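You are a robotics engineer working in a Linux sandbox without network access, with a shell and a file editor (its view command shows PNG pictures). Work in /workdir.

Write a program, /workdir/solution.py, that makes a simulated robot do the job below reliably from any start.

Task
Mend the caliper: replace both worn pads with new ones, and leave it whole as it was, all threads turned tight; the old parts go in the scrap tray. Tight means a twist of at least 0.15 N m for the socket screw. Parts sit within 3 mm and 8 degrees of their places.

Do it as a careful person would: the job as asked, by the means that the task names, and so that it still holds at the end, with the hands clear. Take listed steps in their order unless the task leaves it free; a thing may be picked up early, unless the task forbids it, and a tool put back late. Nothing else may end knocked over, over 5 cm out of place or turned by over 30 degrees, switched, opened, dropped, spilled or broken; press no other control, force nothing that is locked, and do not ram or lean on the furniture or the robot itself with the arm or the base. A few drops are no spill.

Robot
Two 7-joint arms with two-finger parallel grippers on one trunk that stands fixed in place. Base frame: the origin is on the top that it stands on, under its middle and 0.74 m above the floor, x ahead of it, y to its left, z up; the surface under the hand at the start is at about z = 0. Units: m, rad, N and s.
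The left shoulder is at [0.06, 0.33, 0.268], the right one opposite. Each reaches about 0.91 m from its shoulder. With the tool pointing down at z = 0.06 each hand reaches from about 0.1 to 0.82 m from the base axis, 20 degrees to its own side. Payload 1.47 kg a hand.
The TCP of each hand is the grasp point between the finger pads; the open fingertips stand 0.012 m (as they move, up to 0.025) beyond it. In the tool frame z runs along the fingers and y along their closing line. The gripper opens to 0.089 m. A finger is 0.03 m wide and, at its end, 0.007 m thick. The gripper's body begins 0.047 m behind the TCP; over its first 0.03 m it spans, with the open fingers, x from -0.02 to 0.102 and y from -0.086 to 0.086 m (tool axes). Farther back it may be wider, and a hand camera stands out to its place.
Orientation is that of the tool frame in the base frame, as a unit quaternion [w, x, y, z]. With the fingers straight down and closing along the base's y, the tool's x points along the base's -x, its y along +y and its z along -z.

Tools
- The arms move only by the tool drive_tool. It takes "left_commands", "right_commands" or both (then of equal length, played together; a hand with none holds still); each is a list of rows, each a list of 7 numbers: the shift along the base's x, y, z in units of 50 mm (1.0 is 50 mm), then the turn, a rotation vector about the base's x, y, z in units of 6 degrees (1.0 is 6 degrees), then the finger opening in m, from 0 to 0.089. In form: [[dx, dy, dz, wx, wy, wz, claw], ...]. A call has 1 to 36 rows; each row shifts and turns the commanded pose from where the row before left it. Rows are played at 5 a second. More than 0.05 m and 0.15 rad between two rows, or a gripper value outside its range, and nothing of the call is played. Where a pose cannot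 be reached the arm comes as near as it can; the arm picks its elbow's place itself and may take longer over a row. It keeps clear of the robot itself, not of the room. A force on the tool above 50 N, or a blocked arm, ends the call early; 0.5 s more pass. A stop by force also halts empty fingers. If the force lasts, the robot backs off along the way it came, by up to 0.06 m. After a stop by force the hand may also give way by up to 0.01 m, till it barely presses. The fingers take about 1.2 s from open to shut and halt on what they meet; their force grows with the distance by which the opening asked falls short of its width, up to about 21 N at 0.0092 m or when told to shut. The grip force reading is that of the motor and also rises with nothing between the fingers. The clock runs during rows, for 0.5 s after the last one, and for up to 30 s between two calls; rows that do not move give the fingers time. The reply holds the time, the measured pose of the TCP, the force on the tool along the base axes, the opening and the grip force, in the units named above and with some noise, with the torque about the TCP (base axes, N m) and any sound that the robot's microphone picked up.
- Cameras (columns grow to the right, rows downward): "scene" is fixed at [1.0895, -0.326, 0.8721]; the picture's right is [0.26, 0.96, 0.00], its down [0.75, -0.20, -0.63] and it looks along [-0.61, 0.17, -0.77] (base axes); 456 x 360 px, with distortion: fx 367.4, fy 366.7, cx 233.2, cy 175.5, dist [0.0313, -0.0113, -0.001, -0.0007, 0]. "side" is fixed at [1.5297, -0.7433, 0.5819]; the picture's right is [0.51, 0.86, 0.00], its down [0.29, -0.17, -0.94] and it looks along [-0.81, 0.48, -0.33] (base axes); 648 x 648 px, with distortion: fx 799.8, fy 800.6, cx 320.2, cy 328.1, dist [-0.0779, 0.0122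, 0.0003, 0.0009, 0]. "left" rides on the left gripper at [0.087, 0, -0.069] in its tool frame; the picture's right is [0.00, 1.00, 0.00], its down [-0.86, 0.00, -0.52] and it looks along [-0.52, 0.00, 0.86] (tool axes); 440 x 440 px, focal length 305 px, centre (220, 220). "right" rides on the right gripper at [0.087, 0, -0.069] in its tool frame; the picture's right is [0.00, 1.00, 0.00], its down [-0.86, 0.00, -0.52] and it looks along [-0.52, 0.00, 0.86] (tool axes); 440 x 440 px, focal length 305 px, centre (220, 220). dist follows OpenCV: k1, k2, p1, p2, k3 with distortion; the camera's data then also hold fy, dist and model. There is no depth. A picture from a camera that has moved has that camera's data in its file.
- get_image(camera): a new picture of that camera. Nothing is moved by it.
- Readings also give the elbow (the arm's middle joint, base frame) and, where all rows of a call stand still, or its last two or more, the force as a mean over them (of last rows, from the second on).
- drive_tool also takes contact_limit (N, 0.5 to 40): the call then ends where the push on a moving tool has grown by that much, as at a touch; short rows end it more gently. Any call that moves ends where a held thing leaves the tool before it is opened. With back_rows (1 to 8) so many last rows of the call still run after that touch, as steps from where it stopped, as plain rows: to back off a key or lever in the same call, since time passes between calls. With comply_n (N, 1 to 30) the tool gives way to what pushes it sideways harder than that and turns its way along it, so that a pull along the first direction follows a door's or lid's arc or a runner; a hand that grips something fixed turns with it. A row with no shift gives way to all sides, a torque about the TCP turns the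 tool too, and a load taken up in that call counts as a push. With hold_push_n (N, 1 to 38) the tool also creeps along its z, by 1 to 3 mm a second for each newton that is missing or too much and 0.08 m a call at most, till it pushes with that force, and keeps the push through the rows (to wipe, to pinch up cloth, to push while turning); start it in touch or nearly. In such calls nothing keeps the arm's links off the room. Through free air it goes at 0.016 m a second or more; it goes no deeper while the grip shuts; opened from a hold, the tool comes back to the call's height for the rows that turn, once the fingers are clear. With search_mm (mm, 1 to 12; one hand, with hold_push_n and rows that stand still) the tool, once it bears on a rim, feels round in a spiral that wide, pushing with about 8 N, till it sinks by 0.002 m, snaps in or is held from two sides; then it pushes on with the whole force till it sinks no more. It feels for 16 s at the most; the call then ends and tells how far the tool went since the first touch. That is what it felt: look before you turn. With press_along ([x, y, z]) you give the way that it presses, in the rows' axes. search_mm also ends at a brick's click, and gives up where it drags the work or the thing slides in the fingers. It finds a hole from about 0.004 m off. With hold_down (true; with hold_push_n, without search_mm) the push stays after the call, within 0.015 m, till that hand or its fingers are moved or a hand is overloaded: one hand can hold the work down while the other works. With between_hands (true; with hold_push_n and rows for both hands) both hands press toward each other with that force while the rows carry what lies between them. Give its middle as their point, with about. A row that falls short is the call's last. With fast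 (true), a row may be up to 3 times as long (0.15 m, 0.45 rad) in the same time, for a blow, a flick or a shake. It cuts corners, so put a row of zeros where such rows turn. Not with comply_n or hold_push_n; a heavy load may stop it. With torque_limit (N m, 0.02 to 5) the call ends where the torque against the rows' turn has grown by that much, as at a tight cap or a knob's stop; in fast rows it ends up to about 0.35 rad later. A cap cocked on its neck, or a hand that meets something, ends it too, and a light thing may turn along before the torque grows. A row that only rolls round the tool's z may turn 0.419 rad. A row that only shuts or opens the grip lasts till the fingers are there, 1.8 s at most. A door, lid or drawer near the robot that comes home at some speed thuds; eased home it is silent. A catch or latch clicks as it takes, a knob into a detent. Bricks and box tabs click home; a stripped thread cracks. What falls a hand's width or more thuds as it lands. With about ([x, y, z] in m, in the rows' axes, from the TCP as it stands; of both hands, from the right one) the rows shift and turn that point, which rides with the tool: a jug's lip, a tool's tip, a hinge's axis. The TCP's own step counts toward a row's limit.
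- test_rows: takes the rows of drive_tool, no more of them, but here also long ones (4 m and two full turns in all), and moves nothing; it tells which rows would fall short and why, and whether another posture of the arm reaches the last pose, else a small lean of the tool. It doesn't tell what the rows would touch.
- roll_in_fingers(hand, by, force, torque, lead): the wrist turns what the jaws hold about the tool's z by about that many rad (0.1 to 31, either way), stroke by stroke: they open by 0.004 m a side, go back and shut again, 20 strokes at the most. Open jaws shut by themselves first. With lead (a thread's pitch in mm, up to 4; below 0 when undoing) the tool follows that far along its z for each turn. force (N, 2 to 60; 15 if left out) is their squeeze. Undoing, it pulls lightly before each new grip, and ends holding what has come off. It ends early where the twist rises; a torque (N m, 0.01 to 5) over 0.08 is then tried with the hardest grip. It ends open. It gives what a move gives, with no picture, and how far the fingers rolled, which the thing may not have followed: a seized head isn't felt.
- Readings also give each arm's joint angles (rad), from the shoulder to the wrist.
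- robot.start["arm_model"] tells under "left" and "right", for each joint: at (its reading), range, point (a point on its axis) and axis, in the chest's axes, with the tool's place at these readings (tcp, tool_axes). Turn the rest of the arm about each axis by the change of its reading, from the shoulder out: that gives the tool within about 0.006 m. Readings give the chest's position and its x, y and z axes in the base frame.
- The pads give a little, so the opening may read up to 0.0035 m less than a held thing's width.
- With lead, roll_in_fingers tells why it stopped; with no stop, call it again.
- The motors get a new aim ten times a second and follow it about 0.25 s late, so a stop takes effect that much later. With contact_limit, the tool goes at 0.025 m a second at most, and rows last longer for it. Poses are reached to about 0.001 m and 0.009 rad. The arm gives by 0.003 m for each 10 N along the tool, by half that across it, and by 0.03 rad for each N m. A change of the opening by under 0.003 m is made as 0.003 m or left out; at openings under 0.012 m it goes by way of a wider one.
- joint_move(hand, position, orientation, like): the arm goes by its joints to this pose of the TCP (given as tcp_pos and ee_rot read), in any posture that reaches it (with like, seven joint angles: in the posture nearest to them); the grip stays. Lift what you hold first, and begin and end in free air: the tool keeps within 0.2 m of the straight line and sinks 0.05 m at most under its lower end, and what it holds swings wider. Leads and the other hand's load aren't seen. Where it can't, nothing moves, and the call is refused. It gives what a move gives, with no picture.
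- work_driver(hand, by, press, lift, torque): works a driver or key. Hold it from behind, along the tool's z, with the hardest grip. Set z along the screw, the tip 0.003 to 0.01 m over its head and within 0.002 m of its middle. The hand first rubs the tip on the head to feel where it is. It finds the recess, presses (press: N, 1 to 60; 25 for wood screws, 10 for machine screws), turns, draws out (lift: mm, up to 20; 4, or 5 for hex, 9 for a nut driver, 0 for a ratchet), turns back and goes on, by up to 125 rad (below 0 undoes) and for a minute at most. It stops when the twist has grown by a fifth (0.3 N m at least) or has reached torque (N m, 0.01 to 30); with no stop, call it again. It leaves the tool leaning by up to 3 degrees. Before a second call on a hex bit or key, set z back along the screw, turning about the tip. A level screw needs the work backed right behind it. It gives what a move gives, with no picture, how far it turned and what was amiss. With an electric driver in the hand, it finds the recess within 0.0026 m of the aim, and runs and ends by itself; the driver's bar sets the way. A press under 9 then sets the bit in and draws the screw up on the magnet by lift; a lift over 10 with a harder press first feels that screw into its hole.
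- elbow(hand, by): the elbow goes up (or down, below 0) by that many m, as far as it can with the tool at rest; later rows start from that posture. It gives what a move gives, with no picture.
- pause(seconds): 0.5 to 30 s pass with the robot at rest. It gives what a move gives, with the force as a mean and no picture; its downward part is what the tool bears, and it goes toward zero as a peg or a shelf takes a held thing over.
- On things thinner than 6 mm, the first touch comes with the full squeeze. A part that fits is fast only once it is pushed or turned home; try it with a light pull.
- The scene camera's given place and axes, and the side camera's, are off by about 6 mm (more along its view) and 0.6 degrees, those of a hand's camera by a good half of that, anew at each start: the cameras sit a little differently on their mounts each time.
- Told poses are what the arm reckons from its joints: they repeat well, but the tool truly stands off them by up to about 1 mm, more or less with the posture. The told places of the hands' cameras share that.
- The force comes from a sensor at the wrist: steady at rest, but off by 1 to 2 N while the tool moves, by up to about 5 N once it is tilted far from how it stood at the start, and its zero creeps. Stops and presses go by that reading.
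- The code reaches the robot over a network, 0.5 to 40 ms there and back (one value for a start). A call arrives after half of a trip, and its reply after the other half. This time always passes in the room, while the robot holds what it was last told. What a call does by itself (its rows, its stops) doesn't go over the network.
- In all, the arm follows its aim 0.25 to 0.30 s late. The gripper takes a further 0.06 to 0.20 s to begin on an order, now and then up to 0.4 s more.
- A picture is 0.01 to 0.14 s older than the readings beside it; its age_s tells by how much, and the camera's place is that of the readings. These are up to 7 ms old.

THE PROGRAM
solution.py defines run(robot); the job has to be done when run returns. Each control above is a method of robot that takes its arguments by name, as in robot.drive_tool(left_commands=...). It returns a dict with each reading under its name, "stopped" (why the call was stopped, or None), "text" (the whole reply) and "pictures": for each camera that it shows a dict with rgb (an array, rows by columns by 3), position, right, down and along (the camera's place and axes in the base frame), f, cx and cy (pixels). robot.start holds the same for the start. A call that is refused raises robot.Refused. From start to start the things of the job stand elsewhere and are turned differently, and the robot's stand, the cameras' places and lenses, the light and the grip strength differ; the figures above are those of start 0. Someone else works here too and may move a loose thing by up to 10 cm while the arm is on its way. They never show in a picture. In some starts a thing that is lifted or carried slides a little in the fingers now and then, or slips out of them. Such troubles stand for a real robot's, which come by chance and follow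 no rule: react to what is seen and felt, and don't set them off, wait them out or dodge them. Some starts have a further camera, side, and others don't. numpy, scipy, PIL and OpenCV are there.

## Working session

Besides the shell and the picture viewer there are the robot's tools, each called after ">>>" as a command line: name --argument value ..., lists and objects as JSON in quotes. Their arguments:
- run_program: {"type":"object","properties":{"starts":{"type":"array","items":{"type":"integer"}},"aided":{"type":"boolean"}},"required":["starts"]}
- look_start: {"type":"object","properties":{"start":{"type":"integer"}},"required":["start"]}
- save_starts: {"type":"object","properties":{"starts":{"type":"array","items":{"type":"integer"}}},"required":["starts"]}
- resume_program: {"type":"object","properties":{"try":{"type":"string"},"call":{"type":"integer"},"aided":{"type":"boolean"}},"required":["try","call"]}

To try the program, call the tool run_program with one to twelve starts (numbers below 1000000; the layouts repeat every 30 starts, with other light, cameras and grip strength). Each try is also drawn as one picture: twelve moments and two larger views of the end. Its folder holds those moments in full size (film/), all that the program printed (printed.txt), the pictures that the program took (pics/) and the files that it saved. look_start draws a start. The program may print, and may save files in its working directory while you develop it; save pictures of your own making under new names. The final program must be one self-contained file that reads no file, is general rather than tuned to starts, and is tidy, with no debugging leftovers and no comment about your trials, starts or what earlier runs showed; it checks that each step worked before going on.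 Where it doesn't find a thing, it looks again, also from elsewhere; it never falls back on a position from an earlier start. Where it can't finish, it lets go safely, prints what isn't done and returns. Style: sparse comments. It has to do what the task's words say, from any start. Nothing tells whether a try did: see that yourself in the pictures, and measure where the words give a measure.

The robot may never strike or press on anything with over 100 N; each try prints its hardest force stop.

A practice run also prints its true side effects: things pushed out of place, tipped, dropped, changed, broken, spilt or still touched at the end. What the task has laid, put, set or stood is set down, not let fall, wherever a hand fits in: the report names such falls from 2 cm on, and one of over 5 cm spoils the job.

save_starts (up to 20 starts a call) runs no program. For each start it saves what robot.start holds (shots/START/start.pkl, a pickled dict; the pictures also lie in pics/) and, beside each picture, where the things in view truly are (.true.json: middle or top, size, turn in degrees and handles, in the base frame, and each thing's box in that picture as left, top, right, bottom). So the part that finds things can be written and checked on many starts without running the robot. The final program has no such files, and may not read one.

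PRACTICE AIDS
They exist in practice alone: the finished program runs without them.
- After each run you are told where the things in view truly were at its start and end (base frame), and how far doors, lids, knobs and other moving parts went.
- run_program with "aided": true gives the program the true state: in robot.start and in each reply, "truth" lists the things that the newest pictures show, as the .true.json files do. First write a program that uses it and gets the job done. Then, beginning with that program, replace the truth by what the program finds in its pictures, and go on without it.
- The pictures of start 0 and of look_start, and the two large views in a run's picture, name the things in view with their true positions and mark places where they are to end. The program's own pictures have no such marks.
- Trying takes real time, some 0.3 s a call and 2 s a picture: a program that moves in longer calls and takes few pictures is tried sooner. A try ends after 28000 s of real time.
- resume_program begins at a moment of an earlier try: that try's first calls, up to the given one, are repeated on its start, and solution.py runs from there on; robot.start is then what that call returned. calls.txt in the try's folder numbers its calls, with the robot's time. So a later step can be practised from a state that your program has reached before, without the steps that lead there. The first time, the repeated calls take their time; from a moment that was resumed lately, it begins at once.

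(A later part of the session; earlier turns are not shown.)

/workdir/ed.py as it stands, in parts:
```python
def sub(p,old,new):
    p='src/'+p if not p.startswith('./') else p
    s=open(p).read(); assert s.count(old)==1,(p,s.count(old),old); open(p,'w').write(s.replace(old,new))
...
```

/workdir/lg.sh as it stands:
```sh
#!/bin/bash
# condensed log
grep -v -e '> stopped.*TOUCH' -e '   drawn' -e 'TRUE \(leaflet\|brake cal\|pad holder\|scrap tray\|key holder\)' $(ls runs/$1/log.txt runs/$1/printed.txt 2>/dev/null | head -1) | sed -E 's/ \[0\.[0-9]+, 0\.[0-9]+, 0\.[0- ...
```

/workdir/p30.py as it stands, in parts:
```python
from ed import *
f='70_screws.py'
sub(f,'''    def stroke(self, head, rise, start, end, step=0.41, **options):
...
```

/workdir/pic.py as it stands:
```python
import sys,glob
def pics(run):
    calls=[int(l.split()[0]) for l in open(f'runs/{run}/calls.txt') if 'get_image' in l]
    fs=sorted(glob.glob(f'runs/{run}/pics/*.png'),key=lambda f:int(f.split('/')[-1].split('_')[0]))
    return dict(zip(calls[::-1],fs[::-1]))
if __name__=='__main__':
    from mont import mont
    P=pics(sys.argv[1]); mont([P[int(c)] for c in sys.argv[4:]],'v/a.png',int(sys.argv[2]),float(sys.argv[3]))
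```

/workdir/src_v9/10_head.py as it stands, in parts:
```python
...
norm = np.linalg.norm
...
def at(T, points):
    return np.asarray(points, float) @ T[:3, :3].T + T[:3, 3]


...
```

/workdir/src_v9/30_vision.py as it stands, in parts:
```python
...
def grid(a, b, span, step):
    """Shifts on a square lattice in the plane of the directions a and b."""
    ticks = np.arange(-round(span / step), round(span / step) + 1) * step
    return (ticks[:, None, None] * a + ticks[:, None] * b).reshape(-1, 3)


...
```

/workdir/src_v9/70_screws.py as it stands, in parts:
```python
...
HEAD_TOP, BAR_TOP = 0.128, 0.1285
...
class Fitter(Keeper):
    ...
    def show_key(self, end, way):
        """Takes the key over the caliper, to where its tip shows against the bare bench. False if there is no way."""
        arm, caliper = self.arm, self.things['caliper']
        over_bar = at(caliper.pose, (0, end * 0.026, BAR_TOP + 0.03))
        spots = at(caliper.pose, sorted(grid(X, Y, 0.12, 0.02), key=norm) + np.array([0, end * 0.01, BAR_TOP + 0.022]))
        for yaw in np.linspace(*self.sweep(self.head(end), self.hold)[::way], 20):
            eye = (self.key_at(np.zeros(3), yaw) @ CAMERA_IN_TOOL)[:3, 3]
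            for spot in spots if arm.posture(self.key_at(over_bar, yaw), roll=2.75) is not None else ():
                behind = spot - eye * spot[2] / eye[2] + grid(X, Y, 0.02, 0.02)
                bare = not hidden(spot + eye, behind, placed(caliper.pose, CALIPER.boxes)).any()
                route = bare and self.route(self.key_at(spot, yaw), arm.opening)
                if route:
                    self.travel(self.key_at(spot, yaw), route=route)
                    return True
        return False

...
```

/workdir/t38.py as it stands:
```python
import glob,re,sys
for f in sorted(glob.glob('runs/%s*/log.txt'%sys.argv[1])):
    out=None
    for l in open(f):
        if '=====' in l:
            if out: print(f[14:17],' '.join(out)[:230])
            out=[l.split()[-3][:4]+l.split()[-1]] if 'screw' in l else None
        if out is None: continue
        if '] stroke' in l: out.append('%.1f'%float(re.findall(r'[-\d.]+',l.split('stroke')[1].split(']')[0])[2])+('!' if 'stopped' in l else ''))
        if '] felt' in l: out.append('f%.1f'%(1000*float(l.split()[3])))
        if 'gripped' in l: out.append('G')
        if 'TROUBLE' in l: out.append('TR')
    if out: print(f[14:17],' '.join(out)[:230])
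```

```bash
cd /workdir && ./lg.sh 069_start210 170 | grep -e hunt -e take -e TROUBLE -e 'in tray' -e lowered -e missed -e FORCED -e set_down | head -60
```

```text
[232 0s] take worn pad 2 0.03 [ 0. 0. -1.] [ 0.5481 -0.1584 0.0381]
[238 450s] TROUBLE the worn pad 2 has slipped out of the fingers
[252 473s] hunt worn pad 2 1.5543 0.8108 caliper [ 0.5495 -0.1569 0.0721] [[0.71, -0.71, -0.0], [0.71, 0.71, -0.03], [0.02, 0.02, 1.0]]
[252 473s] take worn pad 2 0.03 [ 0. 0. -1.] [ 0.547 -0.1594 0.0382]
[263 496s] FORCED DROP [0.2316 0.0179 0.1595]
[265 500s] TROUBLE the worn pad 2 has slipped out of the fingers
[279 526s] hunt worn pad 2 1.5135 0.8588 None [ 0.2211 -0.0116 0.0195] [[0.11, 0.96, -0.24], [-0.05, -0.24, -0.97], [-0.99, 0.12, 0.02]]
[279 526s] take worn pad 2 0.052 [ 0.24 0.97 -0. ] [0.2714 0.018 0.0195]
[294 554s] lowered worn pad 2 0.002 T [-0.2 -0.4 -2.7] [-0.3 -0.6 2. -0.6 1.6 1.9]
[298 558s] in tray 0.6393
[311 583s] hunt worn pad 2 1.4755 0.8172 None [0.3074 0.0101 0.0188] [[0.21, 0.98, 0.0], [-0.02, 0.01, -1.0], [-0.98, 0.21, 0.02]]
[311 583s] take worn pad 2 0.068 [-0. 1. -0.] [0.3407 0.0028 0.0205]
[318 597s] missed Tc 0.0768 [-0.4 -0. -3.7 2.1 2.5 2. ] [-1. -0.6 0.6]
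[321 600s] take worn pad 2 0.03 [-0. 1. -0.02] [0.3411 0.0032 0.0208]
[332 618s] FORCED DROP [0.2323 0.0035 0.1771]
[334 622s] TROUBLE the worn pad 2 has slipped out of the fingers
[348 648s] hunt worn pad 2 1.524 0.8742 None [ 0.2311 -0.002 0.0094] [[0.23, 0.97, 0.01], [0.03, 0.01, -1.0], [-0.97, 0.23, -0.03]]
[348 648s] take worn pad 2 0.052 [-0.01 1. -0. ] [0.2745 0.0184 0.0197]
[356 666s] missed None 0.0 [ 1.3 -1.8 -2.9 -5. -1.3 -6.6] [-2.51 0.12 4.64]
[359 670s] take worn pad 2 0.03 [ 0. 0.97 -0.23] [0.2729 0.0182 0.0193]
[369 682s] TROUBLE the worn pad 2 has slipped out of the fingers
[383 704s] hunt worn pad 2 1.5345 0.8697 None [ 0.2366 -0.0031 0.0089] [[0.2, 0.98, 0.0], [0.0, 0.0, -1.0], [-0.98, 0.2, -0.0]]
[383 704s] take worn pad 2 0.052 [-0. 1. -0.] [0.2797 0.0158 0.0178]
[396 725s] lowered worn pad 2 0.0056 T [-0.8 -0.7 -2.3] [-0.5 0.3 5.6 0.4 2. 0.4]
[400 729s] in tray 0.5524
[413 754s] hunt worn pad 2 1.4389 0.7892 None [0.3117 0.008 0.0187] [[0.21, 0.98, 0.01], [0.03, 0.0, -1.0], [-0.98, 0.21, -0.03]]
[413 754s] take worn pad 2 0.068 [-0.01 1. -0. ] [0.3449 0.0008 0.0222]
[420 768s] missed Tc 0.0768 [-0.2 -0.8 -5.1 -0.9 3.6 -2.2] [-0.8 -0.5 -0.2]
[423 771s] take worn pad 2 0.068 [-0.01 1. -0. ] [0.3449 0.0002 0.0219]
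[430 778s] missed Tc 0.0764 [-0.9 0.7 -4.6 0.6 0.7 0.6] [-1.4 -0.6 0.9]
[433 781s] take worn pad 2 0.03 [0. 1. 0.03] [0.3452 0.002 0.0223]
[445 800s] FORCED DROP [0.2591 0.0067 0.1346]
[447 804s] TROUBLE the worn pad 2 has slipped out of the fingers
[461 832s] hunt worn pad 2 1.3879 0.7687 None [0.3243 0.0056 0.0086] [[-0.21, -0.98, -0.01], [0.01, 0.0, -1.0], [0.98, -0.21, 0.01]]
[461 832s] take worn pad 2 0.03 [ 0. 0.96 -0.26] [0.2112 0.0301 0.0079]
[471 852s] TROUBLE the worn pad 2 has slipped out of the fingers
[485 880s] hunt worn pad 2 1.4812 0.8477 None [ 0.3389 -0.0018 0.0203] [[-0.2, -0.98, -0.0], [0.42, -0.09, -0.91], [0.89, -0.19, 0.43]]
[485 880s] take worn pad 2 0.03 [-0. 0.91 -0.43] [0.2126 0.0303 0.0073]
[502 911s] lowered worn pad 2 -0.0018 T [-0.5 -0.8 -2.6] [-0.4 -0.5 -1.8 0.5 7.9 -2.6]
[506 914s] in tray 0.5263
[519 936s] hunt worn pad 2 1.3375 0.5711 tray [0.2436 0.0234 0.0139] [[-0.21, -0.98, -0.01], [0.24, -0.04, -0.97], [0.95, -0.21, 0.24]]
[519 936s] take worn pad 2 0.03 [ 0. 0.97 -0.24] [0.2108 0.0305 0.008 ]
[531 957s] FORCED DROP [0.2469 0.0194 0.1393]
[533 962s] TROUBLE the worn pad 2 has slipped out of the fingers
[547 990s] hunt worn pad 2 1.5046 0.8401 None [0.2942 0.0419 0.0161] [[0.84, 0.51, -0.17], [-0.15, -0.08, -0.99], [-0.51, 0.86, 0.01]]
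[547 990s] take worn pad 2 0.052 [ 0.17 0.99 -0. ] [0.2778 0.0157 0.0175]
[562 1020s] lowered worn pad 2 0.0065 T [-0.2 -1. -2.8] [-0.2 0.3 6.5 -0. 0.2 -1. ]
[566 1024s] in tray 0.4259
[579 1046s] hunt worn pad 2 1.4894 0.8388 None [0.2884 0.0514 0.0181] [[0.96, -0.21, -0.2], [-0.21, -0.03, -0.98], [0.2, 0.98, -0.07]]
[579 1046s] take worn pad 2 0.052 [0.2 0.98 0. ] [0.2823 0.0182 0.0231]
[589 1071s] FORCED DROP [0.2533 0.0092 0.1315]
[591 1075s] TROUBLE the worn pad 2 has slipped out of the fingers
[605 1102s] hunt worn pad 2 1.5175 0.8436 None [0.2587 0.023 0.0187] [[-0.85, 0.52, 0.01], [-0.01, 0.01, -1.0], [-0.52, -0.85, -0.0]]
[605 1102s] take worn pad 2 0.068 [-0.01 1. -0. ] [0.2796 0.0181 0.0174]
[621 1136s] lowered worn pad 2 0.004 T [-0.8 -0.9 -2. ] [ 0.1 0.3 4. -0.9 1.4 -1.4]
[625 1140s] in tray 0.7255
[638 1163s] hunt worn pad 2 1.4859 0.8173 None [0.313 0.0114 0.0123] [[-0.16, -0.99, -0.01], [-0.23, 0.05, -0.97], [0.96, -0.15, -0.23]]
[638 1163s] take worn pad 2 0.052 [0.01 1. 0. ] [0.2809 0.0163 0.0226]
[649 1189s] FORCED DROP [0.2616 0.005 0.1723]
[651 1193s] TROUBLE the worn pad 2 has slipped out of the fingers
```

```bash
cd /workdir && for f in runs/0[4-6]*/log.txt; do if ! grep -q FORCED $f; then grep -B3 "TROUBLE the key has slipped" $f | grep -v -e '^--' -e '<drive' | cut -c1-60 | tr '\n' '|' | sed "s#^#${f:5:12} #; s#\$#\n#"; fi; done | cut -c1-330; grep -l "is lost" runs/0[4-6]*/log.txt
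```

```text
042_start160 [203 407s] inspect key 0.5963 [ 0.1  0.2 -0.1  0.1 -0.1 -2.4|[205 411s] gripped 0.0176 [-0.3  0.4 -0.1  0.6 -3.3 -3.5] [ |[208 419s]   <joint_move> stopped (right hand): the held thi|[208 419s] TROUBLE the key has slipped out of the fingers|[501 885s] inspect key 0.8257 [-0.3  1.2 -0.2 12.4  3.6  2.3|[504 890s] grip
042_start161 [115 216s]   drawn [-0.3391  0.2686  9.9187] [ 0.1  0.1 -0.6|[116 219s]   poised [ 0.2748 -0.5814 -0.9031] [ 0.3  0.1 -0.|[117 222s] TROUBLE the key has slipped out of the fingers|[170 304s]   settle [ 0.0931 -0.7171  0.0976]|[171 305s]   poised [-0.1936  0.4177 -0.4976] [ 0.   0.  -0.|[172 308s] TROUBLE the key has
046_start163 [129 273s]   drawn [ 0.1034 -0.1427 10.718 ] [-0.1 -0.4 -1. |[130 277s]   poised [0.4515 0.3403 0.4173] [ 1.4 -0.9  0.4] |[131 280s] TROUBLE the key has slipped out of the fingers|
046_start167 [161 312s]   drawn [-0.2707 -0.8141 10.6364] [-0.3 -0.3 -0.4|[162 315s]   poised [-0.13   -0.0246 -0.2661] [-0.2  0.3 -0.|[163 318s] TROUBLE the key has slipped out of the fingers|[260 480s] inspect key 0.844 [  1.7   0.6  -0.2   6.  -18.6 |[263 485s] gripped 0.0176 [-0.2  0.7 -0.7 -0.2 -3.   0.2] [-|[266 491s]   <j
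051_start173 [260 498s]   settle [-0.4575  0.8677  1.4153]|[261 499s]   poised [-0.2041 -0.0384  0.5854] [ 0.1  0.1 -0.|[262 501s] TROUBLE the key has slipped out of the fingers|
051_start179 [408 826s] inspect key 0.8609 [-1.   1.1  0.6 12.4 13.   0.9|[411 831s] gripped 0.0179 [ 0.  -0.4 -0.3  4.2 -0.8  1.8] [-|[414 839s] TROUBLE the key has slipped out of the fingers|
054_start173 [315 593s]   drawn [ 2.8245  3.6762 11.462 ] [ 0.5  0.1 -0.7|[316 594s]   poised [-0.4755 -0.1238  0.1944] [ 0.6  0.5 -0.|[317 597s] TROUBLE the key has slipped out of the fingers|[421 776s]   drawn [ 2.9713  2.701  10.352 ] [ 0.3  0.1 -0.5|[422 777s]   poised [-0.0287  0.001  -1.807 ] [ 0.2  0.1 -0.|[423 779s] TROU
061_start197 [79 136s] gripped 0.0177 [-0.2 -0.2  0.3  2.3  0.5  3.1] [-0|[81 139s] travel True 16|[82 142s] TROUBLE the key has slipped out of the fingers|
065_start201 [368 670s] gripped 0.0177 [-0.6  0.1  0.5  3.4  0.8 -2.1] [-|[370 672s] travel True 16|[371 678s] TROUBLE the key has slipped out of the fingers|
runs/046_start163/log.txt
runs/046_start167/log.txt
runs/051_start173/log.txt
runs/054_start173/log.txt
runs/061_start191/log.txt
runs/063_start191/log.txt
runs/065_start201/log.txt
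runs/067_start210/log.txt
```

```bash
cd /workdir && cat > p38.py <<'EOF'
from ed import sub, between
sub('70_screws.py', """        spots = at(caliper.pose, sorted(grid(X, Y, 0.12, 0.02), key=norm) + np.array([0, end * 0.01, BAR_TOP + 0.022]))
""", """        inward = (self.things['leaflet'].pose - caliper.pose)[:3, 3] * [1, 1, 0]
        spots = at(caliper.pose, sorted(grid(X, Y, 0.12, 0.02), key=norm) + Z * (BAR_TOP + 0.022))
        spots += inward / norm(inward) * 0.04
""")
EOF
python3 p38.py && python3 build.py e4.py
```

```text
2049 lines
```

>>> run_program --starts '[211,212,213,214,215,216,217,218,219,220,221,222]'

```text
start 211: the program ran to its end; ended at 1038 s after 551 calls; force stops 0; side effects: none; picture: runs/070_start211/film.png
truly, at the start (base frame, m): new brake pad middle [0.142, -0.235, 0.04], turned -45.0 degrees; pad spring middle [0.266, -0.441, 0.099], turned -45.0 degrees; new brake pad middle [0.176, -0.2, 0.04], turned -45.0 degrees; pad spring middle [0.3, -0.407, 0.099], turned -45.0 degrees; retaining bar middle [0.283, -0.424, 0.119], turned -45.0 degrees; socket screw middle [0.242, -0.465, 0.114], turned -45.0 degrees; socket screw middle [0.324, -0.383, 0.114], turned -45.0 degrees; worn pad middle [0.267, -0.44, 0.072], turned -45.0 degrees; worn pad middle [0.299, -0.408, 0.072], turned 135.0 degrees; scrap tray top [0.639, -0.56, 0.004], turned -58.0 degrees; hex key middle [0.183, -0.07, 0.054], turned 65.0 degrees; key holder middle [0.215, -0.085, 0.018], turned -25.0 degrees; leaflet middle [0.455, -0.269, 0.133], turned -44.0 degrees
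truly, at the end (base frame, m): new brake pad middle [0.269, -0.438, 0.072], turned -45.0 degrees; pad spring middle [0.3, -0.407, 0.099], turned -45.0 degrees; new brake pad middle [0.296, -0.411, 0.072], turned 135.0 degrees; pad spring middle [0.267, -0.441, 0.099], turned -45.0 degrees; retaining bar middle [0.283, -0.424, 0.119], turned -45.0 degrees; socket screw middle [0.242, -0.465, 0.114], turned -29.0 degrees; socket screw middle [0.323, -0.383, 0.114], turned 127.0 degrees; worn pad middle [0.616, -0.575, 0.009], turned -60.0 degrees; worn pad middle [0.672, -0.539, 0.009], turned 122.0 degrees; scrap tray top [0.639, -0.56, 0.004], turned -58.0 degrees; hex key middle [0.182, -0.069, 0.054], turned 66.0 degrees; key holder middle [0.214, -0.084, 0.018], turned -25.0 degrees; pad holder middle [0.157, -0.219, 0.013], turned -45.0 degrees; leaflet middle [0.455, -0.269, 0.133], turned -44.0 degrees; brake caliper middle [0.283, -0.424, 0.072], turned -45.0 degrees
ALL DONE

start 212: the program ran to its end; ended at 1095 s after 588 calls; force stops 0; side effects: none; picture: runs/070_start212/film.png
truly, at the start (base frame, m): new brake pad middle [0.408, 0.648, 0.04], turned -164.0 degrees; pad spring middle [0.266, 0.441, 0.099], turned -135.0 degrees; new brake pad middle [0.421, 0.601, 0.04], turned -164.0 degrees; pad spring middle [0.3, 0.407, 0.099], turned -135.0 degrees; retaining bar middle [0.283, 0.424, 0.119], turned -135.0 degrees; socket screw middle [0.242, 0.465, 0.114], turned -135.0 degrees; socket screw middle [0.324, 0.383, 0.114], turned -135.0 degrees; worn pad middle [0.267, 0.44, 0.072], turned -135.0 degrees; worn pad middle [0.299, 0.408, 0.072], turned 45.0 degrees; scrap tray top [0.152, 0.072, 0.004], turned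 -144.0 degrees; leaflet middle [0.529, 0.097, 0.133], turned -141.0 degrees; scrap tray middle [0.152, 0.072, 0.015], turned -144.0 degrees
truly, at the end (base frame, m): new brake pad middle [0.296, 0.41, 0.072], turned 45.0 degrees; pad spring middle [0.267, 0.442, 0.099], turned -135.0 degrees; new brake pad middle [0.27, 0.438, 0.072], turned -135.0 degrees; pad spring middle [0.3, 0.407, 0.099], turned -135.0 degrees; retaining bar middle [0.283, 0.424, 0.119], turned -135.0 degrees; socket screw middle [0.242, 0.465, 0.114], turned 49.0 degrees; socket screw middle [0.324, 0.383, 0.114], turned 81.0 degrees; worn pad middle [0.175, 0.089, 0.009], turned 127.0 degrees; worn pad middle [0.121, 0.05, 0.009], turned -53.0 degrees; scrap tray top [0.152, 0.072, 0.004], turned -144.0 degrees; hex key middle [0.51, 0.487, 0.054], turned -37.0 degrees; key holder middle [0.492, 0.459, 0.018], turned -127.0 degrees; pad holder middle [0.414, 0.626, 0.013], turned -164.0 degrees; brake caliper middle [0.283, 0.424, 0.072], turned -135.0 degrees; leaflet middle [0.529, 0.097, 0.133], turned -141.0 degrees
[128 262s] TROUBLE the key has slipped out of the fingers
ALL DONE

start 213: the program ran to its end; ended at 1009 s after 554 calls; force stops 0; side effects: none; picture: runs/070_start213/film.png
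truly, at the start (base frame, m): new brake pad middle [0.747, -0.333, 0.04], turned 145.0 degrees; pad spring middle [0.583, -0.124, 0.099], turned 135.0 degrees; new brake pad middle [0.719, -0.373, 0.04], turned 145.0 degrees; pad spring middle [0.549, -0.158, 0.099], turned 135.0 degrees; retaining bar middle [0.566, -0.141, 0.119], turned 135.0 degrees; socket screw middle [0.607, -0.1, 0.114], turned 135.0 degrees; socket screw middle [0.525, -0.182, 0.114], turned 135.0 degrees; worn pad middle [0.582, -0.125, 0.072], turned 135.0 degrees; worn pad middle [0.55, -0.157, 0.072], turned -45.0 degrees; scrap tray top [0.273, -0.058, 0.004], turned 137.0 degrees; leaflet middle [0.377, -0.489, 0.133], turned 143.0 degrees; brake caliper middle [0.566, -0.141, 0.072], turned 135.0 degrees; scrap tray middle [0.273, -0.058, 0.015], turned 137.0 degrees; hex key middle [0.704, -0.503, 0.054], turned -133.0 degrees; key holder middle [0.678, -0.479, 0.018], turned 137.0 degrees
truly, at the end (base frame, m): new brake pad middle [0.58, -0.128, 0.072], turned 135.0 degrees; pad spring middle [0.583, -0.125, 0.099], turned 135.0 degrees; new brake pad middle [0.553, -0.155, 0.072], turned -45.0 degrees; pad spring middle [0.55, -0.159, 0.099], turned 135.0 degrees; retaining bar middle [0.566, -0.141, 0.119], turned 135.0 degrees; socket screw middle [0.607, -0.1, 0.114], turned 152.0 degrees; socket screw middle [0.525, -0.182, 0.114], turned 166.0 degrees; worn pad middle [0.247, -0.031, 0.009], turned -134.0 degrees; worn pad middle [0.302, -0.086, 0.009], turned -134.0 degrees; scrap tray top [0.273, -0.058, 0.004], turned 137.0 degrees; hex key middle [0.707, -0.502, 0.054], turned -132.0 degrees; key holder middle [0.682, -0.481, 0.018], turned 138.0 degrees; pad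 holder middle [0.733, -0.351, 0.013], turned 145.0 degrees; leaflet middle [0.377, -0.489, 0.133], turned 143.0 degrees; brake caliper middle [0.566, -0.141, 0.072], turned 135.0 degrees
ALL DONE

start 214: the program ran to its end; ended at 876 s after 476 calls; force stops 0; side effects: none; picture: runs/070_start214/film.png
truly, at the start (base frame, m): new brake pad middle [0.334, -0.019, 0.04], turned 78.0 degrees; pad spring middle [0.512, 0.195, 0.099], turned 45.0 degrees; new brake pad middle [0.286, -0.009, 0.04], turned 78.0 degrees; pad spring middle [0.478, 0.229, 0.099], turned 45.0 degrees; retaining bar middle [0.495, 0.212, 0.119], turned 45.0 degrees; socket screw middle [0.536, 0.171, 0.114], turned 45.0 degrees; socket screw middle [0.454, 0.253, 0.114], turned 45.0 degrees; worn pad middle [0.511, 0.196, 0.072], turned 45.0 degrees; worn pad middle [0.479, 0.228, 0.072], turned -135.0 degrees; scrap tray top [0.745, 0.432, 0.004], turned 23.0 degrees; leaflet middle [0.302, 0.542, 0.133], turned 26.0 degrees; brake caliper middle [0.495, 0.212, 0.072], turned 45.0 degrees; pad holder middle [0.312, -0.015, 0.013], turned 78.0 degrees; scrap tray middle [0.745, 0.432, 0.015], turned 23.0 degrees; hex key middle [0.159, 0.162, 0.054], turned 138.0 degrees
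truly, at the end (base frame, m): new brake pad middle [0.509, 0.199, 0.072], turned 45.0 degrees; pad spring middle [0.512, 0.195, 0.099], turned 44.0 degrees; new brake pad middle [0.482, 0.226, 0.072], turned -135.0 degrees; pad spring middle [0.479, 0.23, 0.099], turned 45.0 degrees; retaining bar middle [0.496, 0.212, 0.119], turned 45.0 degrees; socket screw middle [0.536, 0.171, 0.114], turned -119.0 degrees; socket screw middle [0.454, 0.253, 0.114], turned -118.0 degrees; worn pad middle [0.733, 0.462, 0.009], turned 22.0 degrees; worn pad middle [0.76, 0.397, 0.009], turned -157.0 degrees; scrap tray top [0.745, 0.432, 0.004], turned 23.0 degrees; hex key middle [0.158, 0.164, 0.054], turned 138.0 degrees; key holder middle [0.182, 0.189, 0.018], turned 48.0 degrees; pad holder middle [0.311, -0.014, 0.013], turned 78.0 degrees; brake caliper middle [0.495, 0.212, 0.072], turned 45.0 degrees; leaflet middle [0.302, 0.542, 0.133], turned 26.0 degrees
ALL DONE

start 215: the program ran to its end; ended at 1209 s after 518 calls; force stops 0; side effects: none; picture: runs/070_start215/film.png
truly, at the start (base frame, m): new brake pad middle [0.722, -0.304, 0.04], turned 147.0 degrees; pad spring middle [0.583, -0.124, 0.099], turned 135.0 degrees; new brake pad middle [0.695, -0.345, 0.04], turned 147.0 degrees; pad spring middle [0.549, -0.158, 0.099], turned 135.0 degrees; retaining bar middle [0.566, -0.141, 0.119], turned 135.0 degrees; socket screw middle [0.607, -0.1, 0.114], turned 135.0 degrees; socket screw middle [0.525, -0.182, 0.114], turned 135.0 degrees; worn pad middle [0.582, -0.125, 0.072], turned 135.0 degrees; worn pad middle [0.55, -0.157, 0.072], turned -45.0 degrees; scrap tray top [0.25, 0.083, 0.004], turned 106.0 degrees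; leaflet middle [0.387, -0.485, 0.133], turned 146.0 degrees; brake caliper middle [0.566, -0.141, 0.072], turned 135.0 degrees; scrap tray middle [0.25, 0.083, 0.015], turned 106.0 degrees
truly, at the end (base frame, m): new brake pad middle [0.58, -0.128, 0.072], turned 135.0 degrees; pad spring middle [0.583, -0.124, 0.099], turned 135.0 degrees; new brake pad middle [0.552, -0.155, 0.072], turned -45.0 degrees; pad spring middle [0.549, -0.158, 0.099], turned 135.0 degrees; retaining bar middle [0.567, -0.141, 0.119], turned 135.0 degrees; socket screw middle [0.607, -0.1, 0.114], turned -87.0 degrees; socket screw middle [0.525, -0.182, 0.114], turned 4.0 degrees; worn pad middle [0.282, 0.092, 0.009], turned -73.0 degrees; worn pad middle [0.207, 0.07, 0.009], turned 107.0 degrees; scrap tray top [0.25, 0.083, 0.004], turned 106.0 degrees; hex key middle [0.75, -0.513, 0.054], turned -129.0 degrees; key holder middle [0.723, -0.491, 0.018], turned 141.0 degrees; pad holder middle [0.709, -0.323, 0.013], turned 147.0 degrees; leaflet middle [0.387, -0.485, 0.133], turned 146.0 degrees
ALL DONE

start 216: the program ran to its end; ended at 880 s after 464 calls; force stops 0; side effects: none; picture: runs/070_start216/film.png
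truly, at the start (base frame, m): new brake pad middle [0.79, -0.271, 0.04], turned 112.0 degrees; pad spring middle [0.583, -0.124, 0.099], turned 135.0 degrees; new brake pad middle [0.744, -0.289, 0.04], turned 112.0 degrees; pad spring middle [0.549, -0.158, 0.099], turned 135.0 degrees; retaining bar middle [0.566, -0.141, 0.119], turned 135.0 degrees; socket screw middle [0.607, -0.1, 0.114], turned 135.0 degrees; socket screw middle [0.525, -0.182, 0.114], turned 135.0 degrees; worn pad middle [0.582, -0.125, 0.072], turned 135.0 degrees; worn pad middle [0.55, -0.157, 0.072], turned -45.0 degrees; scrap tray top [0.248, 0.002, 0.004], turned 139.0 degrees; leaflet middle [0.356, -0.482, 0.133], turned 124.0 degrees; brake caliper middle [0.566, -0.141, 0.072], turned 135.0 degrees; hex key middle [0.624, -0.41, 0.054], turned -121.0 degrees; key holder middle [0.593, -0.392, 0.018], turned 149.0 degrees; scrap tray middle [0.248, 0.002, 0.015], turned 139.0 degrees
truly, at the end (base frame, m): new brake pad middle [0.579, -0.127, 0.072], turned 135.0 degrees; pad spring middle [0.583, -0.123, 0.099], turned 135.0 degrees; new brake pad middle [0.552, -0.155, 0.072], turned -45.0 degrees; pad spring middle [0.549, -0.157, 0.099], turned 135.0 degrees; retaining bar middle [0.566, -0.141, 0.119], turned 135.0 degrees; socket screw middle [0.607, -0.1, 0.114], turned -28.0 degrees; socket screw middle [0.525, -0.182, 0.114], turned -154.0 degrees; worn pad middle [0.272, -0.017, 0.009], turned -130.0 degrees; worn pad middle [0.217, 0.028, 0.009], turned 48.0 degrees; scrap tray top [0.248, 0.002, 0.004], turned 139.0 degrees; hex key middle [0.622, -0.41, 0.054], turned -121.0 degrees; key holder middle [0.593, -0.392, 0.018], turned 150.0 degrees; pad holder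 middle [0.767, -0.279, 0.013], turned 112.0 degrees; leaflet middle [0.356, -0.482, 0.133], turned 124.0 degrees; brake caliper middle [0.566, -0.141, 0.072], turned 135.0 degrees
ALL DONE

start 217: the program ran to its end; ended at 1041 s after 559 calls; force stops 0; side effects: none; picture: runs/070_start217/film.png
truly, at the start (base frame, m): new brake pad middle [0.341, -0.012, 0.04], turned 66.0 degrees; pad spring middle [0.512, 0.195, 0.099], turned 45.0 degrees; new brake pad middle [0.297, 0.008, 0.04], turned 66.0 degrees; pad spring middle [0.478, 0.229, 0.099], turned 45.0 degrees; retaining bar middle [0.495, 0.212, 0.119], turned 45.0 degrees; socket screw middle [0.536, 0.171, 0.114], turned 45.0 degrees; socket screw middle [0.454, 0.253, 0.114], turned 45.0 degrees; worn pad middle [0.511, 0.196, 0.072], turned 45.0 degrees; worn pad middle [0.479, 0.228, 0.072], turned -135.0 degrees; scrap tray top [0.625, 0.466, 0.004], turned 74.0 degrees; leaflet middle [0.31, 0.565, 0.133], turned 59.0 degrees; brake caliper middle [0.495, 0.212, 0.072], turned 45.0 degrees; scrap tray middle [0.625, 0.466, 0.015], turned 74.0 degrees; pad holder middle [0.321, -0.002, 0.013], turned 66.0 degrees
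truly, at the end (base frame, m): new brake pad middle [0.509, 0.199, 0.072], turned 45.0 degrees; pad spring middle [0.512, 0.195, 0.099], turned 45.0 degrees; new brake pad middle [0.481, 0.225, 0.072], turned -135.0 degrees; pad spring middle [0.478, 0.229, 0.099], turned 45.0 degrees; retaining bar middle [0.495, 0.213, 0.119], turned 45.0 degrees; socket screw middle [0.536, 0.171, 0.114], turned 59.0 degrees; socket screw middle [0.454, 0.253, 0.114], turned -111.0 degrees; worn pad middle [0.614, 0.429, 0.009], turned -16.0 degrees; worn pad middle [0.637, 0.505, 0.009], turned -15.0 degrees; scrap tray top [0.625, 0.466, 0.004], turned 74.0 degrees; hex key middle [0.095, 0.113, 0.054], turned 117.0 degrees; key holder middle [0.125, 0.131, 0.018], turned 27.0 degrees; pad holder middle [0.32, -0.002, 0.013], turned 66.0 degrees
[202 420s] TROUBLE the bar has slipped out of the fingers
ALL DONE

start 218: the program ran to its end; ended at 971 s after 554 calls; force stops 0; side effects: none; picture: runs/070_start218/film.png
truly, at the start (base frame, m): new brake pad middle [0.806, -0.334, 0.04], turned 167.0 degrees; pad spring middle [0.583, -0.124, 0.099], turned 135.0 degrees; new brake pad middle [0.795, -0.382, 0.04], turned 167.0 degrees; pad spring middle [0.549, -0.158, 0.099], turned 135.0 degrees; retaining bar middle [0.566, -0.141, 0.119], turned 135.0 degrees; socket screw middle [0.607, -0.1, 0.114], turned 135.0 degrees; socket screw middle [0.525, -0.182, 0.114], turned 135.0 degrees; worn pad middle [0.582, -0.125, 0.072], turned 135.0 degrees; worn pad middle [0.55, -0.157, 0.072], turned -45.0 degrees; scrap tray top [0.344, -0.03, 0.004], turned 170.0 degrees; leaflet middle [0.393, -0.462, 0.133], turned 141.0 degrees; hex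 key middle [0.637, -0.441, 0.054], turned -123.0 degrees; scrap tray middle [0.344, -0.03, 0.015], turned 170.0 degrees; key holder middle [0.608, -0.422, 0.018], turned 147.0 degrees; brake caliper middle [0.566, -0.141, 0.072], turned 135.0 degrees
truly, at the end (base frame, m): new brake pad middle [0.579, -0.127, 0.072], turned 135.0 degrees; pad spring middle [0.583, -0.124, 0.099], turned 135.0 degrees; new brake pad middle [0.552, -0.155, 0.072], turned -45.0 degrees; pad spring middle [0.548, -0.158, 0.099], turned 135.0 degrees; retaining bar middle [0.566, -0.141, 0.119], turned 135.0 degrees; socket screw middle [0.606, -0.1, 0.114], turned -86.0 degrees; socket screw middle [0.524, -0.182, 0.114], turned -47.0 degrees; worn pad middle [0.307, -0.023, 0.009], turned -99.0 degrees; worn pad middle [0.372, -0.034, 0.009], turned 81.0 degrees; scrap tray top [0.344, -0.03, 0.004], turned 170.0 degrees; hex key middle [0.636, -0.442, 0.054], turned -123.0 degrees; key holder middle [0.607, -0.422, 0.018], turned 147.0 degrees; leaflet middle [0.393, -0.462, 0.133], turned 141.0 degrees; pad holder middle [0.8, -0.357, 0.013], turned 167.0 degrees; brake caliper middle [0.565, -0.141, 0.072], turned 135.0 degrees
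ALL DONE

start 219: the program ran to its end; ended at 956 s after 525 calls; force stops 0; side effects: none; picture: runs/070_start219/film.png
truly, at the start (base frame, m): new brake pad middle [0.714, -0.298, 0.04], turned 144.0 degrees; pad spring middle [0.583, -0.124, 0.099], turned 135.0 degrees; new brake pad middle [0.685, -0.338, 0.04], turned 144.0 degrees; pad spring middle [0.549, -0.158, 0.099], turned 135.0 degrees; retaining bar middle [0.566, -0.141, 0.119], turned 135.0 degrees; socket screw middle [0.607, -0.1, 0.114], turned 135.0 degrees; socket screw middle [0.525, -0.182, 0.114], turned 135.0 degrees; worn pad middle [0.582, -0.125, 0.072], turned 135.0 degrees; worn pad middle [0.55, -0.157, 0.072], turned -45.0 degrees; scrap tray top [0.33, 0.045, 0.004], turned 142.0 degrees; leaflet middle [0.358, -0.438, 0.133], turned 143.0 degrees; brake caliper middle [0.566, -0.141, 0.072], turned 135.0 degrees; scrap tray middle [0.33, 0.045, 0.015], turned 142.0 degrees; hex key middle [0.666, -0.438, 0.054], turned -125.0 degrees; key holder middle [0.637, -0.418, 0.018], turned 145.0 degrees
truly, at the end (base frame, m): new brake pad middle [0.58, -0.128, 0.072], turned 135.0 degrees; pad spring middle [0.583, -0.124, 0.099], turned 135.0 degrees; new brake pad middle [0.553, -0.155, 0.072], turned -45.0 degrees; pad spring middle [0.549, -0.159, 0.099], turned 135.0 degrees; retaining bar middle [0.567, -0.141, 0.119], turned 135.0 degrees; socket screw middle [0.607, -0.1, 0.114], turned -23.0 degrees; socket screw middle [0.525, -0.182, 0.114], turned -99.0 degrees; worn pad middle [0.357, 0.024, 0.009], turned 52.0 degrees; worn pad middle [0.299, 0.069, 0.009], turned 52.0 degrees; scrap tray top [0.33, 0.045, 0.004], turned 142.0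 degrees; hex key middle [0.661, -0.44, 0.054], turned -127.0 degrees; key holder middle [0.635, -0.419, 0.018], turned 144.0 degrees; pad holder middle [0.7, -0.317, 0.013], turned 144.0 degrees; leaflet middle [0.358, -0.438, 0.133], turned 143.0 degrees; brake caliper middle [0.566, -0.141, 0.072], turned 135.0 degrees
ALL DONE

start 220: the program ran to its end; ended at 961 s after 513 calls; force stops 0; side effects: none; picture: runs/070_start220/film.png
truly, at the start (base frame, m): new brake pad middle [0.804, -0.301, 0.04], turned 147.0 degrees; pad spring middle [0.583, -0.124, 0.099], turned 135.0 degrees; new brake pad middle [0.778, -0.342, 0.04], turned 147.0 degrees; pad spring middle [0.549, -0.158, 0.099], turned 135.0 degrees; retaining bar middle [0.566, -0.141, 0.119], turned 135.0 degrees; socket screw middle [0.607, -0.1, 0.114], turned 135.0 degrees; socket screw middle [0.525, -0.182, 0.114], turned 135.0 degrees; worn pad middle [0.582, -0.125, 0.072], turned 135.0 degrees; worn pad middle [0.55, -0.157, 0.072], turned -45.0 degrees; scrap tray top [0.246, 0.06, 0.004], turned 128.0 degrees; leaflet middle [0.363, -0.47, 0.133], turned 147.0 degrees; brake caliper middle [0.566, -0.141, 0.072], turned 135.0 degrees; scrap tray middle [0.246, 0.06, 0.015], turned 128.0 degrees
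truly, at the end (base frame, m): new brake pad middle [0.58, -0.128, 0.072], turned 135.0 degrees; pad spring middle [0.584, -0.125, 0.099], turned 136.0 degrees; new brake pad middle [0.552, -0.154, 0.072], turned -45.0 degrees; pad spring middle [0.549, -0.158, 0.099], turned 135.0 degrees; retaining bar middle [0.566, -0.141, 0.119], turned 135.0 degrees; socket screw middle [0.607, -0.1, 0.114], turned -26.0 degrees; socket screw middle [0.525, -0.182, 0.114], turned -42.0 degrees; worn pad middle [0.267, 0.033, 0.009], turned -141.0 degrees; worn pad middle [0.22, 0.091, 0.009], turned 39.0 degrees; scrap tray top [0.246, 0.06, 0.004], turned 128.0 degrees; hex key middle [0.733, -0.49, 0.054], turned -109.0 degrees; key holder middle [0.7, -0.479, 0.018], turned 161.0 degrees; pad holder middle [0.791, -0.32, 0.013], turned 147.0 degrees; leaflet middle [0.363, -0.47, 0.133], turned 147.0 degrees; brake caliper middle [0.566, -0.141, 0.072], turned 135.0 degrees
ALL DONE

start 221: the program ran to its end; ended at 1048 s after 550 calls; force stops 0; side effects: none; picture: runs/070_start221/film.png
truly, at the start (base frame, m): new brake pad middle [0.791, -0.253, 0.04], turned 135.0 degrees; pad spring middle [0.583, -0.124, 0.099], turned 135.0 degrees; new brake pad middle [0.756, -0.287, 0.04], turned 135.0 degrees; pad spring middle [0.549, -0.158, 0.099], turned 135.0 degrees; retaining bar middle [0.566, -0.141, 0.119], turned 135.0 degrees; socket screw middle [0.607, -0.1, 0.114], turned 135.0 degrees; socket screw middle [0.525, -0.182, 0.114], turned 135.0 degrees; worn pad middle [0.582, -0.125, 0.072], turned 135.0 degrees; worn pad middle [0.55, -0.157, 0.072], turned -45.0 degrees; scrap tray top [0.248, 0.05, 0.004], turned 102.0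 degrees; leaflet middle [0.362, -0.462, 0.133], turned 126.0 degrees; scrap tray middle [0.248, 0.05, 0.015], turned 102.0 degrees; brake caliper middle [0.566, -0.141, 0.072], turned 135.0 degrees
truly, at the end (base frame, m): new brake pad middle [0.58, -0.128, 0.072], turned 135.0 degrees; pad spring middle [0.583, -0.124, 0.099], turned 135.0 degrees; new brake pad middle [0.552, -0.155, 0.072], turned -45.0 degrees; pad spring middle [0.549, -0.159, 0.099], turned 135.0 degrees; retaining bar middle [0.566, -0.141, 0.119], turned 135.0 degrees; socket screw middle [0.607, -0.1, 0.114], turned -26.0 degrees; socket screw middle [0.525, -0.182, 0.114], turned 138.0 degrees; worn pad middle [0.277, 0.056, 0.009], turned -78.0 degrees; worn pad middle [0.207, 0.041, 0.009], turned 101.0 degrees; scrap tray top [0.248, 0.05, 0.004], turned 102.0 degrees; hex key middle [0.699, -0.406, 0.054], turned -105.0 degrees; key holder middle [0.667, -0.398, 0.018], turned 164.0 degrees; pad holder middle [0.774, -0.269, 0.013], turned 135.0 degrees; brake caliper middle [0.566, -0.141, 0.072], turned 135.0 degrees; leaflet middle [0.361, -0.462, 0.133], turned 126.0 degrees
[241 459s] TROUBLE the spring 2 has slipped out of the fingers
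ALL DONE

start 222: the program ran to its end; ended at 1127 s after 577 calls; force stops 0; side effects: none; picture: runs/070_start222/film.png
truly, at the start (base frame, m): new brake pad middle [0.772, -0.414, 0.04], turned 118.0 degrees; pad spring middle [0.512, -0.195, 0.099], turned 135.0 degrees; new brake pad middle [0.729, -0.438, 0.04], turned 118.0 degrees; pad spring middle [0.478, -0.229, 0.099], turned 135.0 degrees; retaining bar middle [0.495, -0.212, 0.119], turned 135.0 degrees; socket screw middle [0.536, -0.171, 0.114], turned 135.0 degrees; socket screw middle [0.454, -0.253, 0.114], turned 135.0 degrees; worn pad middle [0.511, -0.196, 0.072], turned 135.0 degrees; worn pad middle [0.479, -0.228, 0.072], turned -45.0 degrees; scrap tray top [0.166, -0.051, 0.004], turned 138.0 degrees; leaflet middle [0.353, -0.497, 0.133], turned 135.0 degrees; hex key middle [0.607, -0.529, 0.054], turned -165.0 degrees; brake caliper middle [0.495, -0.212, 0.072], turned 135.0 degrees; key holder middle [0.598, -0.495, 0.018], turned 105.0 degrees
truly, at the end (base frame, m): new brake pad middle [0.508, -0.198, 0.072], turned 135.0 degrees; pad spring middle [0.512, -0.195, 0.099], turned 134.0 degrees; new brake pad middle [0.481, -0.226, 0.072], turned -45.0 degrees; pad spring middle [0.477, -0.229, 0.099], turned 135.0 degrees; retaining bar middle [0.495, -0.212, 0.119], turned 135.0 degrees; socket screw middle [0.536, -0.171, 0.114], turned -32.0 degrees; socket screw middle [0.454, -0.253, 0.114], turned -163.0 degrees; worn pad middle [0.19, -0.072, 0.009], turned -131.0 degrees; worn pad middle [0.131, -0.021, 0.009], turned 49.0 degrees; scrap tray top [0.166, -0.051, 0.004], turned 138.0 degrees; hex key middle [0.608, -0.53, 0.054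], turned -166.0 degrees; key holder middle [0.598, -0.496, 0.018], turned 104.0 degrees; pad holder middle [0.751, -0.425, 0.013], turned 118.0 degrees; leaflet middle [0.353, -0.497, 0.133], turned 135.0 degrees; brake caliper middle [0.495, -0.212, 0.072], turned 135.0 degrees
[207 429s] TROUBLE the spring 1 has slipped out of the fingers
[208 430s] TROUBLE the arm was stopped: stopped in row 1 (right hand): the held thing left the tool; the commanded pose is now the measured one
ALL DONE
```

```bash
cd /workdir && cp -r src src_v10 && python3 t38.py 070 | cut -c1-200; for r in 065 070; do grep -h "gauge key" runs/${r}_*/log.txt | awk '{print $5}' | sort -n | awk '{a[NR]=$1} END {print NR, a[1], a[2], a[3], a[int(NR*0.1)], a[int(NR/2)]}';  grep -h -A2 "gauge key" runs/${r}_*/log.txt | grep "locate caliper" | awk '{print $5}' | sort -n | awk '{a[NR]=$1} END {print NR, a[1], a[2], a[3], a[int(NR*0.1)], a[int(NR/2)]}'; done; ./lg.sh 070_start222 160 | awk -F'[][ ]' '$2>=198 && $2<=240' | grep -v travel | head -30
```

```text
211 undo1 G f-0.2 f0.5 0.8 1.9 2.6 5.5 5.8 5.8 6.8 7.0 f-0.3 f8.1
211 undo2 f-0.0 f0.3 f0.4 3.9 f1.4 f1.0 f1.0 1.2 6.7 f2.0 f2.5 2.4 5.0 4.3 5.4 6.1 7.0 7.0 f2.3 f7.9
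211 tigh1 G f-0.8 f7.7 6.2 5.2 4.0 2.9 2.1 0.9 -0.1 3.8 f-1.2 f0.0 f0.0 0.8! f1.8 f0.1 f0.1
211 tigh2 G f-0.4 f8.0 6.6 5.4 4.0 6.8 f-1.1 f4.0 2.5 1.5 0.4 0.4! f-0.1 f0.6
212 undo1 G f-0.3 f0.4 0.7 1.9 2.5 3.6 5.0 9.5 f-0.4 f6.6 7.1 7.3 f0.3 f7.7
212 undo2 f-0.4 f0.3 f0.3 0.8 1.8 2.9 8.5 TR G G G f0.2 f3.5 3.9 4.8 5.8 6.9 7.1 f-0.2 f7.8
212 tigh1 G f-0.4 f8.0 6.4 5.4 4.5 3.6 2.2 6.0 f-0.7 f1.9 0.3 0.1! f-0.2 f0.3 f0.3
212 tigh2 f0.3 f7.8 6.4 5.5 4.3 3.4 2.1 1.4 -0.1 -0.3! f-0.3 f0.3 f0.3
213 undo1 G f-0.2 f0.4 0.7 1.6 2.6 3.5 9.6 f-0.4 f5.5 6.0 7.0 14.0 G f-0.4 f8.2 7.5 f-0.3 f8.5
213 undo2 f5.1 f0.1 0.3 1.2 1.9 3.1 3.9 5.1 6.2 6.6 7.0 f-0.1 f7.7
213 tigh1 G f0.5 f7.6 6.2 5.0 4.1 2.9 1.8 0.8 -0.2 -0.5! f-0.2 f0.1
213 tigh2 f0.2 f7.8 9.0 7.7 6.7 5.9 4.7 3.4 2.5 2.1! f0.1 f0.5 2.1! f-0.4 f0.4
214 undo1 G f-0.0 f0.4 0.4 1.8 2.9 3.6 4.9 5.9 7.1 7.5 f-0.0 f8.0
214 undo2 f0.2 f0.7 0.7 1.3 2.6 3.6 4.6 5.7 6.5 7.0 f-0.7 f7.9
214 tigh1 G f0.2 f8.0 6.3 5.3 4.5 3.1 2.1 1.1 0.1 -0.2! f0.1 f0.4
214 tigh2 f-0.3 f7.9 6.3 5.0 4.1 3.3 2.0 1.0 -0.1 0.1! f0.6 f0.3
215 undo1 G f0.9 f0.2 0.1 1.1 1.8 2.5 3.3 4.0 4.7 5.1 5.4 f2.2 f8.1
215 undo2 f0.6 f0.8 0.5 1.2 1.8 2.8 3.6 4.0 5.0 5.6 6.2 6.4 f1.8 f7.8
215 tigh1 G f0.9 f7.8 6.0 4.7 3.4 2.1 0.7 -0.7 -1.8 -2.4! f1.0 f0.3
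215 tigh2 f2.9 f8.2 6.4 5.1 4.1 3.5 2.7 2.2 1.4 0.2 -0.3 -1.3 -1.9! f3.1 f0.6
216 undo1 G f-0.3 f0.6 0.8 1.8 2.7 3.9 4.8 5.9 7.1 7.0 f0.1 f7.9
216 undo2 f-0.5 f0.1 0.3 1.4 2.6 3.5 4.3 5.4 6.3 7.0 6.9 f-0.0 f7.9
216 tigh1 G f-0.0 f8.1 6.5 5.5 4.2 3.3 2.3 1.2 0.0 -0.2! f-0.4 f0.2
216 tigh2 f-0.2 f8.0 6.2 5.1 4.3 3.0 2.0 0.9 -0.2 -0.5! f-0.2 f0.4
217 undo1 G f-1.0 f0.5 0.6 1.5 2.4 3.6 4.5 5.5 6.2 9.9 f1.1 f7.7 7.1 f0.3 f8.1
217 undo2 f-0.1 f0.6 0.5 1.6 2.5 3.5 7.7 f1.0 f5.5 10.0 f0.3 f5.4 5.7 6.7 7.2 6.9 f1.4 f7.9
217 tigh1 G f-0.4 f9.3 7.0 6.1 4.9 4.0 9.9 f-0.6 f4.1 2.6 1.5 0.2 -0.4! f-0.3 f0.6 f0.6
217 tigh2 f-0.2 f7.9 6.4 5.6 4.2 3.2 2.0 1.1 -0.3 -0.7! f-0.0 f0.3
218 undo1 G f-0.1 f0.4 1.0 2.0 2.7 3.7 4.6 5.6 6.8 7.5 f0.1 f7.7
218 undo2 f-0.4 f0.6 0.7 1.8 2.9 4.0 4.7 5.8 7.1 7.2 f-0.1 f8.0
218 tigh1 G f-0.0 f8.1 6.3 5.4 4.2 3.2 2.2 1.2 -0.0 -0.0! f0.1 f0.4
218 tigh2 f0.0 f8.1 6.6 5.6 4.7 3.5 2.4 2.4 1.0 -0.1! f0.1 f0.4
219 undo1 G f-1.3 f-3.3 f-0.8 f0.4 0.4 1.6 2.9 3.7 4.9 5.7 6.8 7.2 f-0.5 f8.0
219 undo2 f-0.1 f0.6 0.7 1.5 2.3 3.4 4.6 5.5 6.5 7.2 f-1.4 f7.9
219 tigh1 G f-1.6 f8.1 6.8 5.3 4.4 3.4 2.5 4.2 2.6 2.6! f-1.5 f0.9
219 tigh2 f5.4 f7.8 6.5 5.5 4.5 3.4 2.6 5.0 3.8 5.6! G G f-1.5 f0.5 -0.1! f-0.7 f0.3
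220 undo1 G f-0.4 f0.5 1.0 2.0 3.0 4.0 4.9 5.8 7.1 7.6 f0.3 f8.1
220 undo2 f-0.2 f0.5 0.5 1.6 2.5 3.6 4.3 5.5 6.4 7.1 f-0.1 f7.8
220 tigh1 G f-0.2 f8.1 6.3 5.8 4.7 3.7 8.8 f-0.3 f4.9 3.2 1.8 0.8 -0.5 -0.8! f-0.1 f0.5
220 tigh2 f-0.5 f7.9 6.0 5.0 3.7 2.8 1.7 0.4 -0.7 -0.7! f-0.7 f0.2
221 undo1 G f0.1 f0.4 0.5 1.5 2.7 3.7 4.8 8.9 f-0.0 f6.7 7.2 7.6 f0.1 f7.8
221 undo2 f0.0 f0.1 0.4 1.5 2.5 10.0 G f-0.8 f4.1 4.3 5.1 6.3 7.1 7.3 f-0.1 f7.9
221 tigh1 G f-0.1 f8.1 6.6 5.6 4.1 3.2 2.0 1.0 -0.0 -0.2! f-0.0 f0.5
221 tigh2 f-0.0 f7.9 6.4 5.6 4.3 3.6 5.8 5.0 3.7 f0.3 f0.7 -0.4! f-0.0 f0.3
222 undo1 G f-0.2 f0.7 0.7 1.9 2.9 7.1 f-0.3 f4.3 5.0 6.8 11.6 f-0.5 f6.5 7.1 7.7 f0.3 f8.5
222 undo2 f-0.4 f0.6 0.5 1.6 6.4 f-0.6 f3.2 3.5 4.6 5.6 6.5 6.9 7.1 f0.2 f7.8
222 tigh1 G f-0.1 f7.9 6.5 5.3 4.1 3.3 2.2 1.0 0.1 2.7! f0.0 f0.4 f0.4
222 tigh2 f0.1 f7.8 6.2 8.3 6.7 5.8 4.7 3.7 2.5 2.2! f0.7 f0.4 -0.1! G f0.1 f0.4 f0.4
168 0.6076 0.6282 0.64 0.7126 0.8182
132 0.7839 0.7879 0.7897 0.8241 0.8856
160 0.5895 0.6356 0.6375 0.7089 0.8228
126 0.0 0.0 0.7368 0.8157 0.8933
[200 417s] locate caliper 0.9569 [-0.1 -0.3 0.1 -0.7 -0.2 0.1]
[200 417s] inspect spring 1 0.9032 [ 0.2 0.1 -0. 8.8 -10.9 2.5]
[203 422s] gripped 0.0355 [ 0.1 0.1 0.2 3.3 0.9 -0.6] [ 0.73 -0.38 0.32]
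[207 429s] <drive_tool> heard: thud
[207 429s] TROUBLE the spring 1 has slipped out of the fingers
[208 430s] <drive_tool> stopped in row 1 (right hand): the held thing left the tool; the comma
[208 430s] TROUBLE the arm was stopped: stopped in row 1 (right hand): the held thing left the tool; the commanded pose is now the measured one
[216 443s] spot spring 1 [(0.0, 0.0), (0.88, 0.52), (0.88, 0.56), (0.46, 0.37), (1.51, 0.9), (0.75, 0.52), (0.54, 0.31), (0.53, 0.43), (1.38, 0.91)]
[222 453s] spot spring 1 [(0.0, 0.0), (0.7, 0.36), (0.71, 0.43), (1.55, 0.84), (0.69, 0.48), (0.78, 0.42), (0.82, 0.51), (1.41, 0.89), (0.63, 0.36)]
[222 453s] hunt spring 1 1.5481 0.8367 None [ 0.497 -0.3433 0.0063] [[0.77, -0.64, -0.0], [-0.0, -0.0, 1.0], [-0.64, -0.77, -0.0]]
[222 453s] take spring 1 0.035 [ 0. -0.87 -0.5 ] [ 0.4172 -0.3342 0.0024]
[225 459s] locate spring 1 0.7761 [ 0.1 0. 0.1 0.1 -0.2 3.5]
[227 460s] locate spring 1 0.8413 [-0.3 0.2 0.1 0.2 -0.2 -3.7]
[229 464s] gripped 0.0355 [ 0. -1. 0.8 -1.1 2.9 2.1] [ 0.32 -0.17 1.75]
[232 467s] gauge spring 1 0.7 [-0. -0. -1. -0.8 8.7 -3.1] 0.0355
[235 475s] gauge wide -8 0.725 0.8305 [ -6.3 4.8 -0.7 90.5 113.8 -1.5]
[235 475s] gauge spring 1 0.8305 [ 7.9 0.3 -0.7 2.2 -145.4 -1.6] 0.0355
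[235 475s] SLID
[237 476s] gauge spring 1 0.7288 [-0.1 -0. 0. 0.1 -0.6 -0.6] 0.0355
[239 482s] lowered spring 1 -0.0005 T [-0.5 -0.6 0.9] [-0.1 0.4 -0.5 3.1 3.4 0.1]
```

```bash
cd /workdir && grep -H "locate caliper 0.0 " runs/070_*/log.txt | cut -c1-70
```

```text
runs/070_start215/log.txt:[34 50s] locate caliper 0.0 [ 0. -0.  0.  0.
runs/070_start215/log.txt:[437 954s] locate caliper 0.0 [-0.  0.  0.  
```

```bash
cd /workdir && python3 pic.py 070_start215 3 1 34 437 $(grep "gauge key" runs/070_start215/log.txt | sed -n 2p | tr -d '[' | awk '{print $1}')
```

```text
(no output)
```

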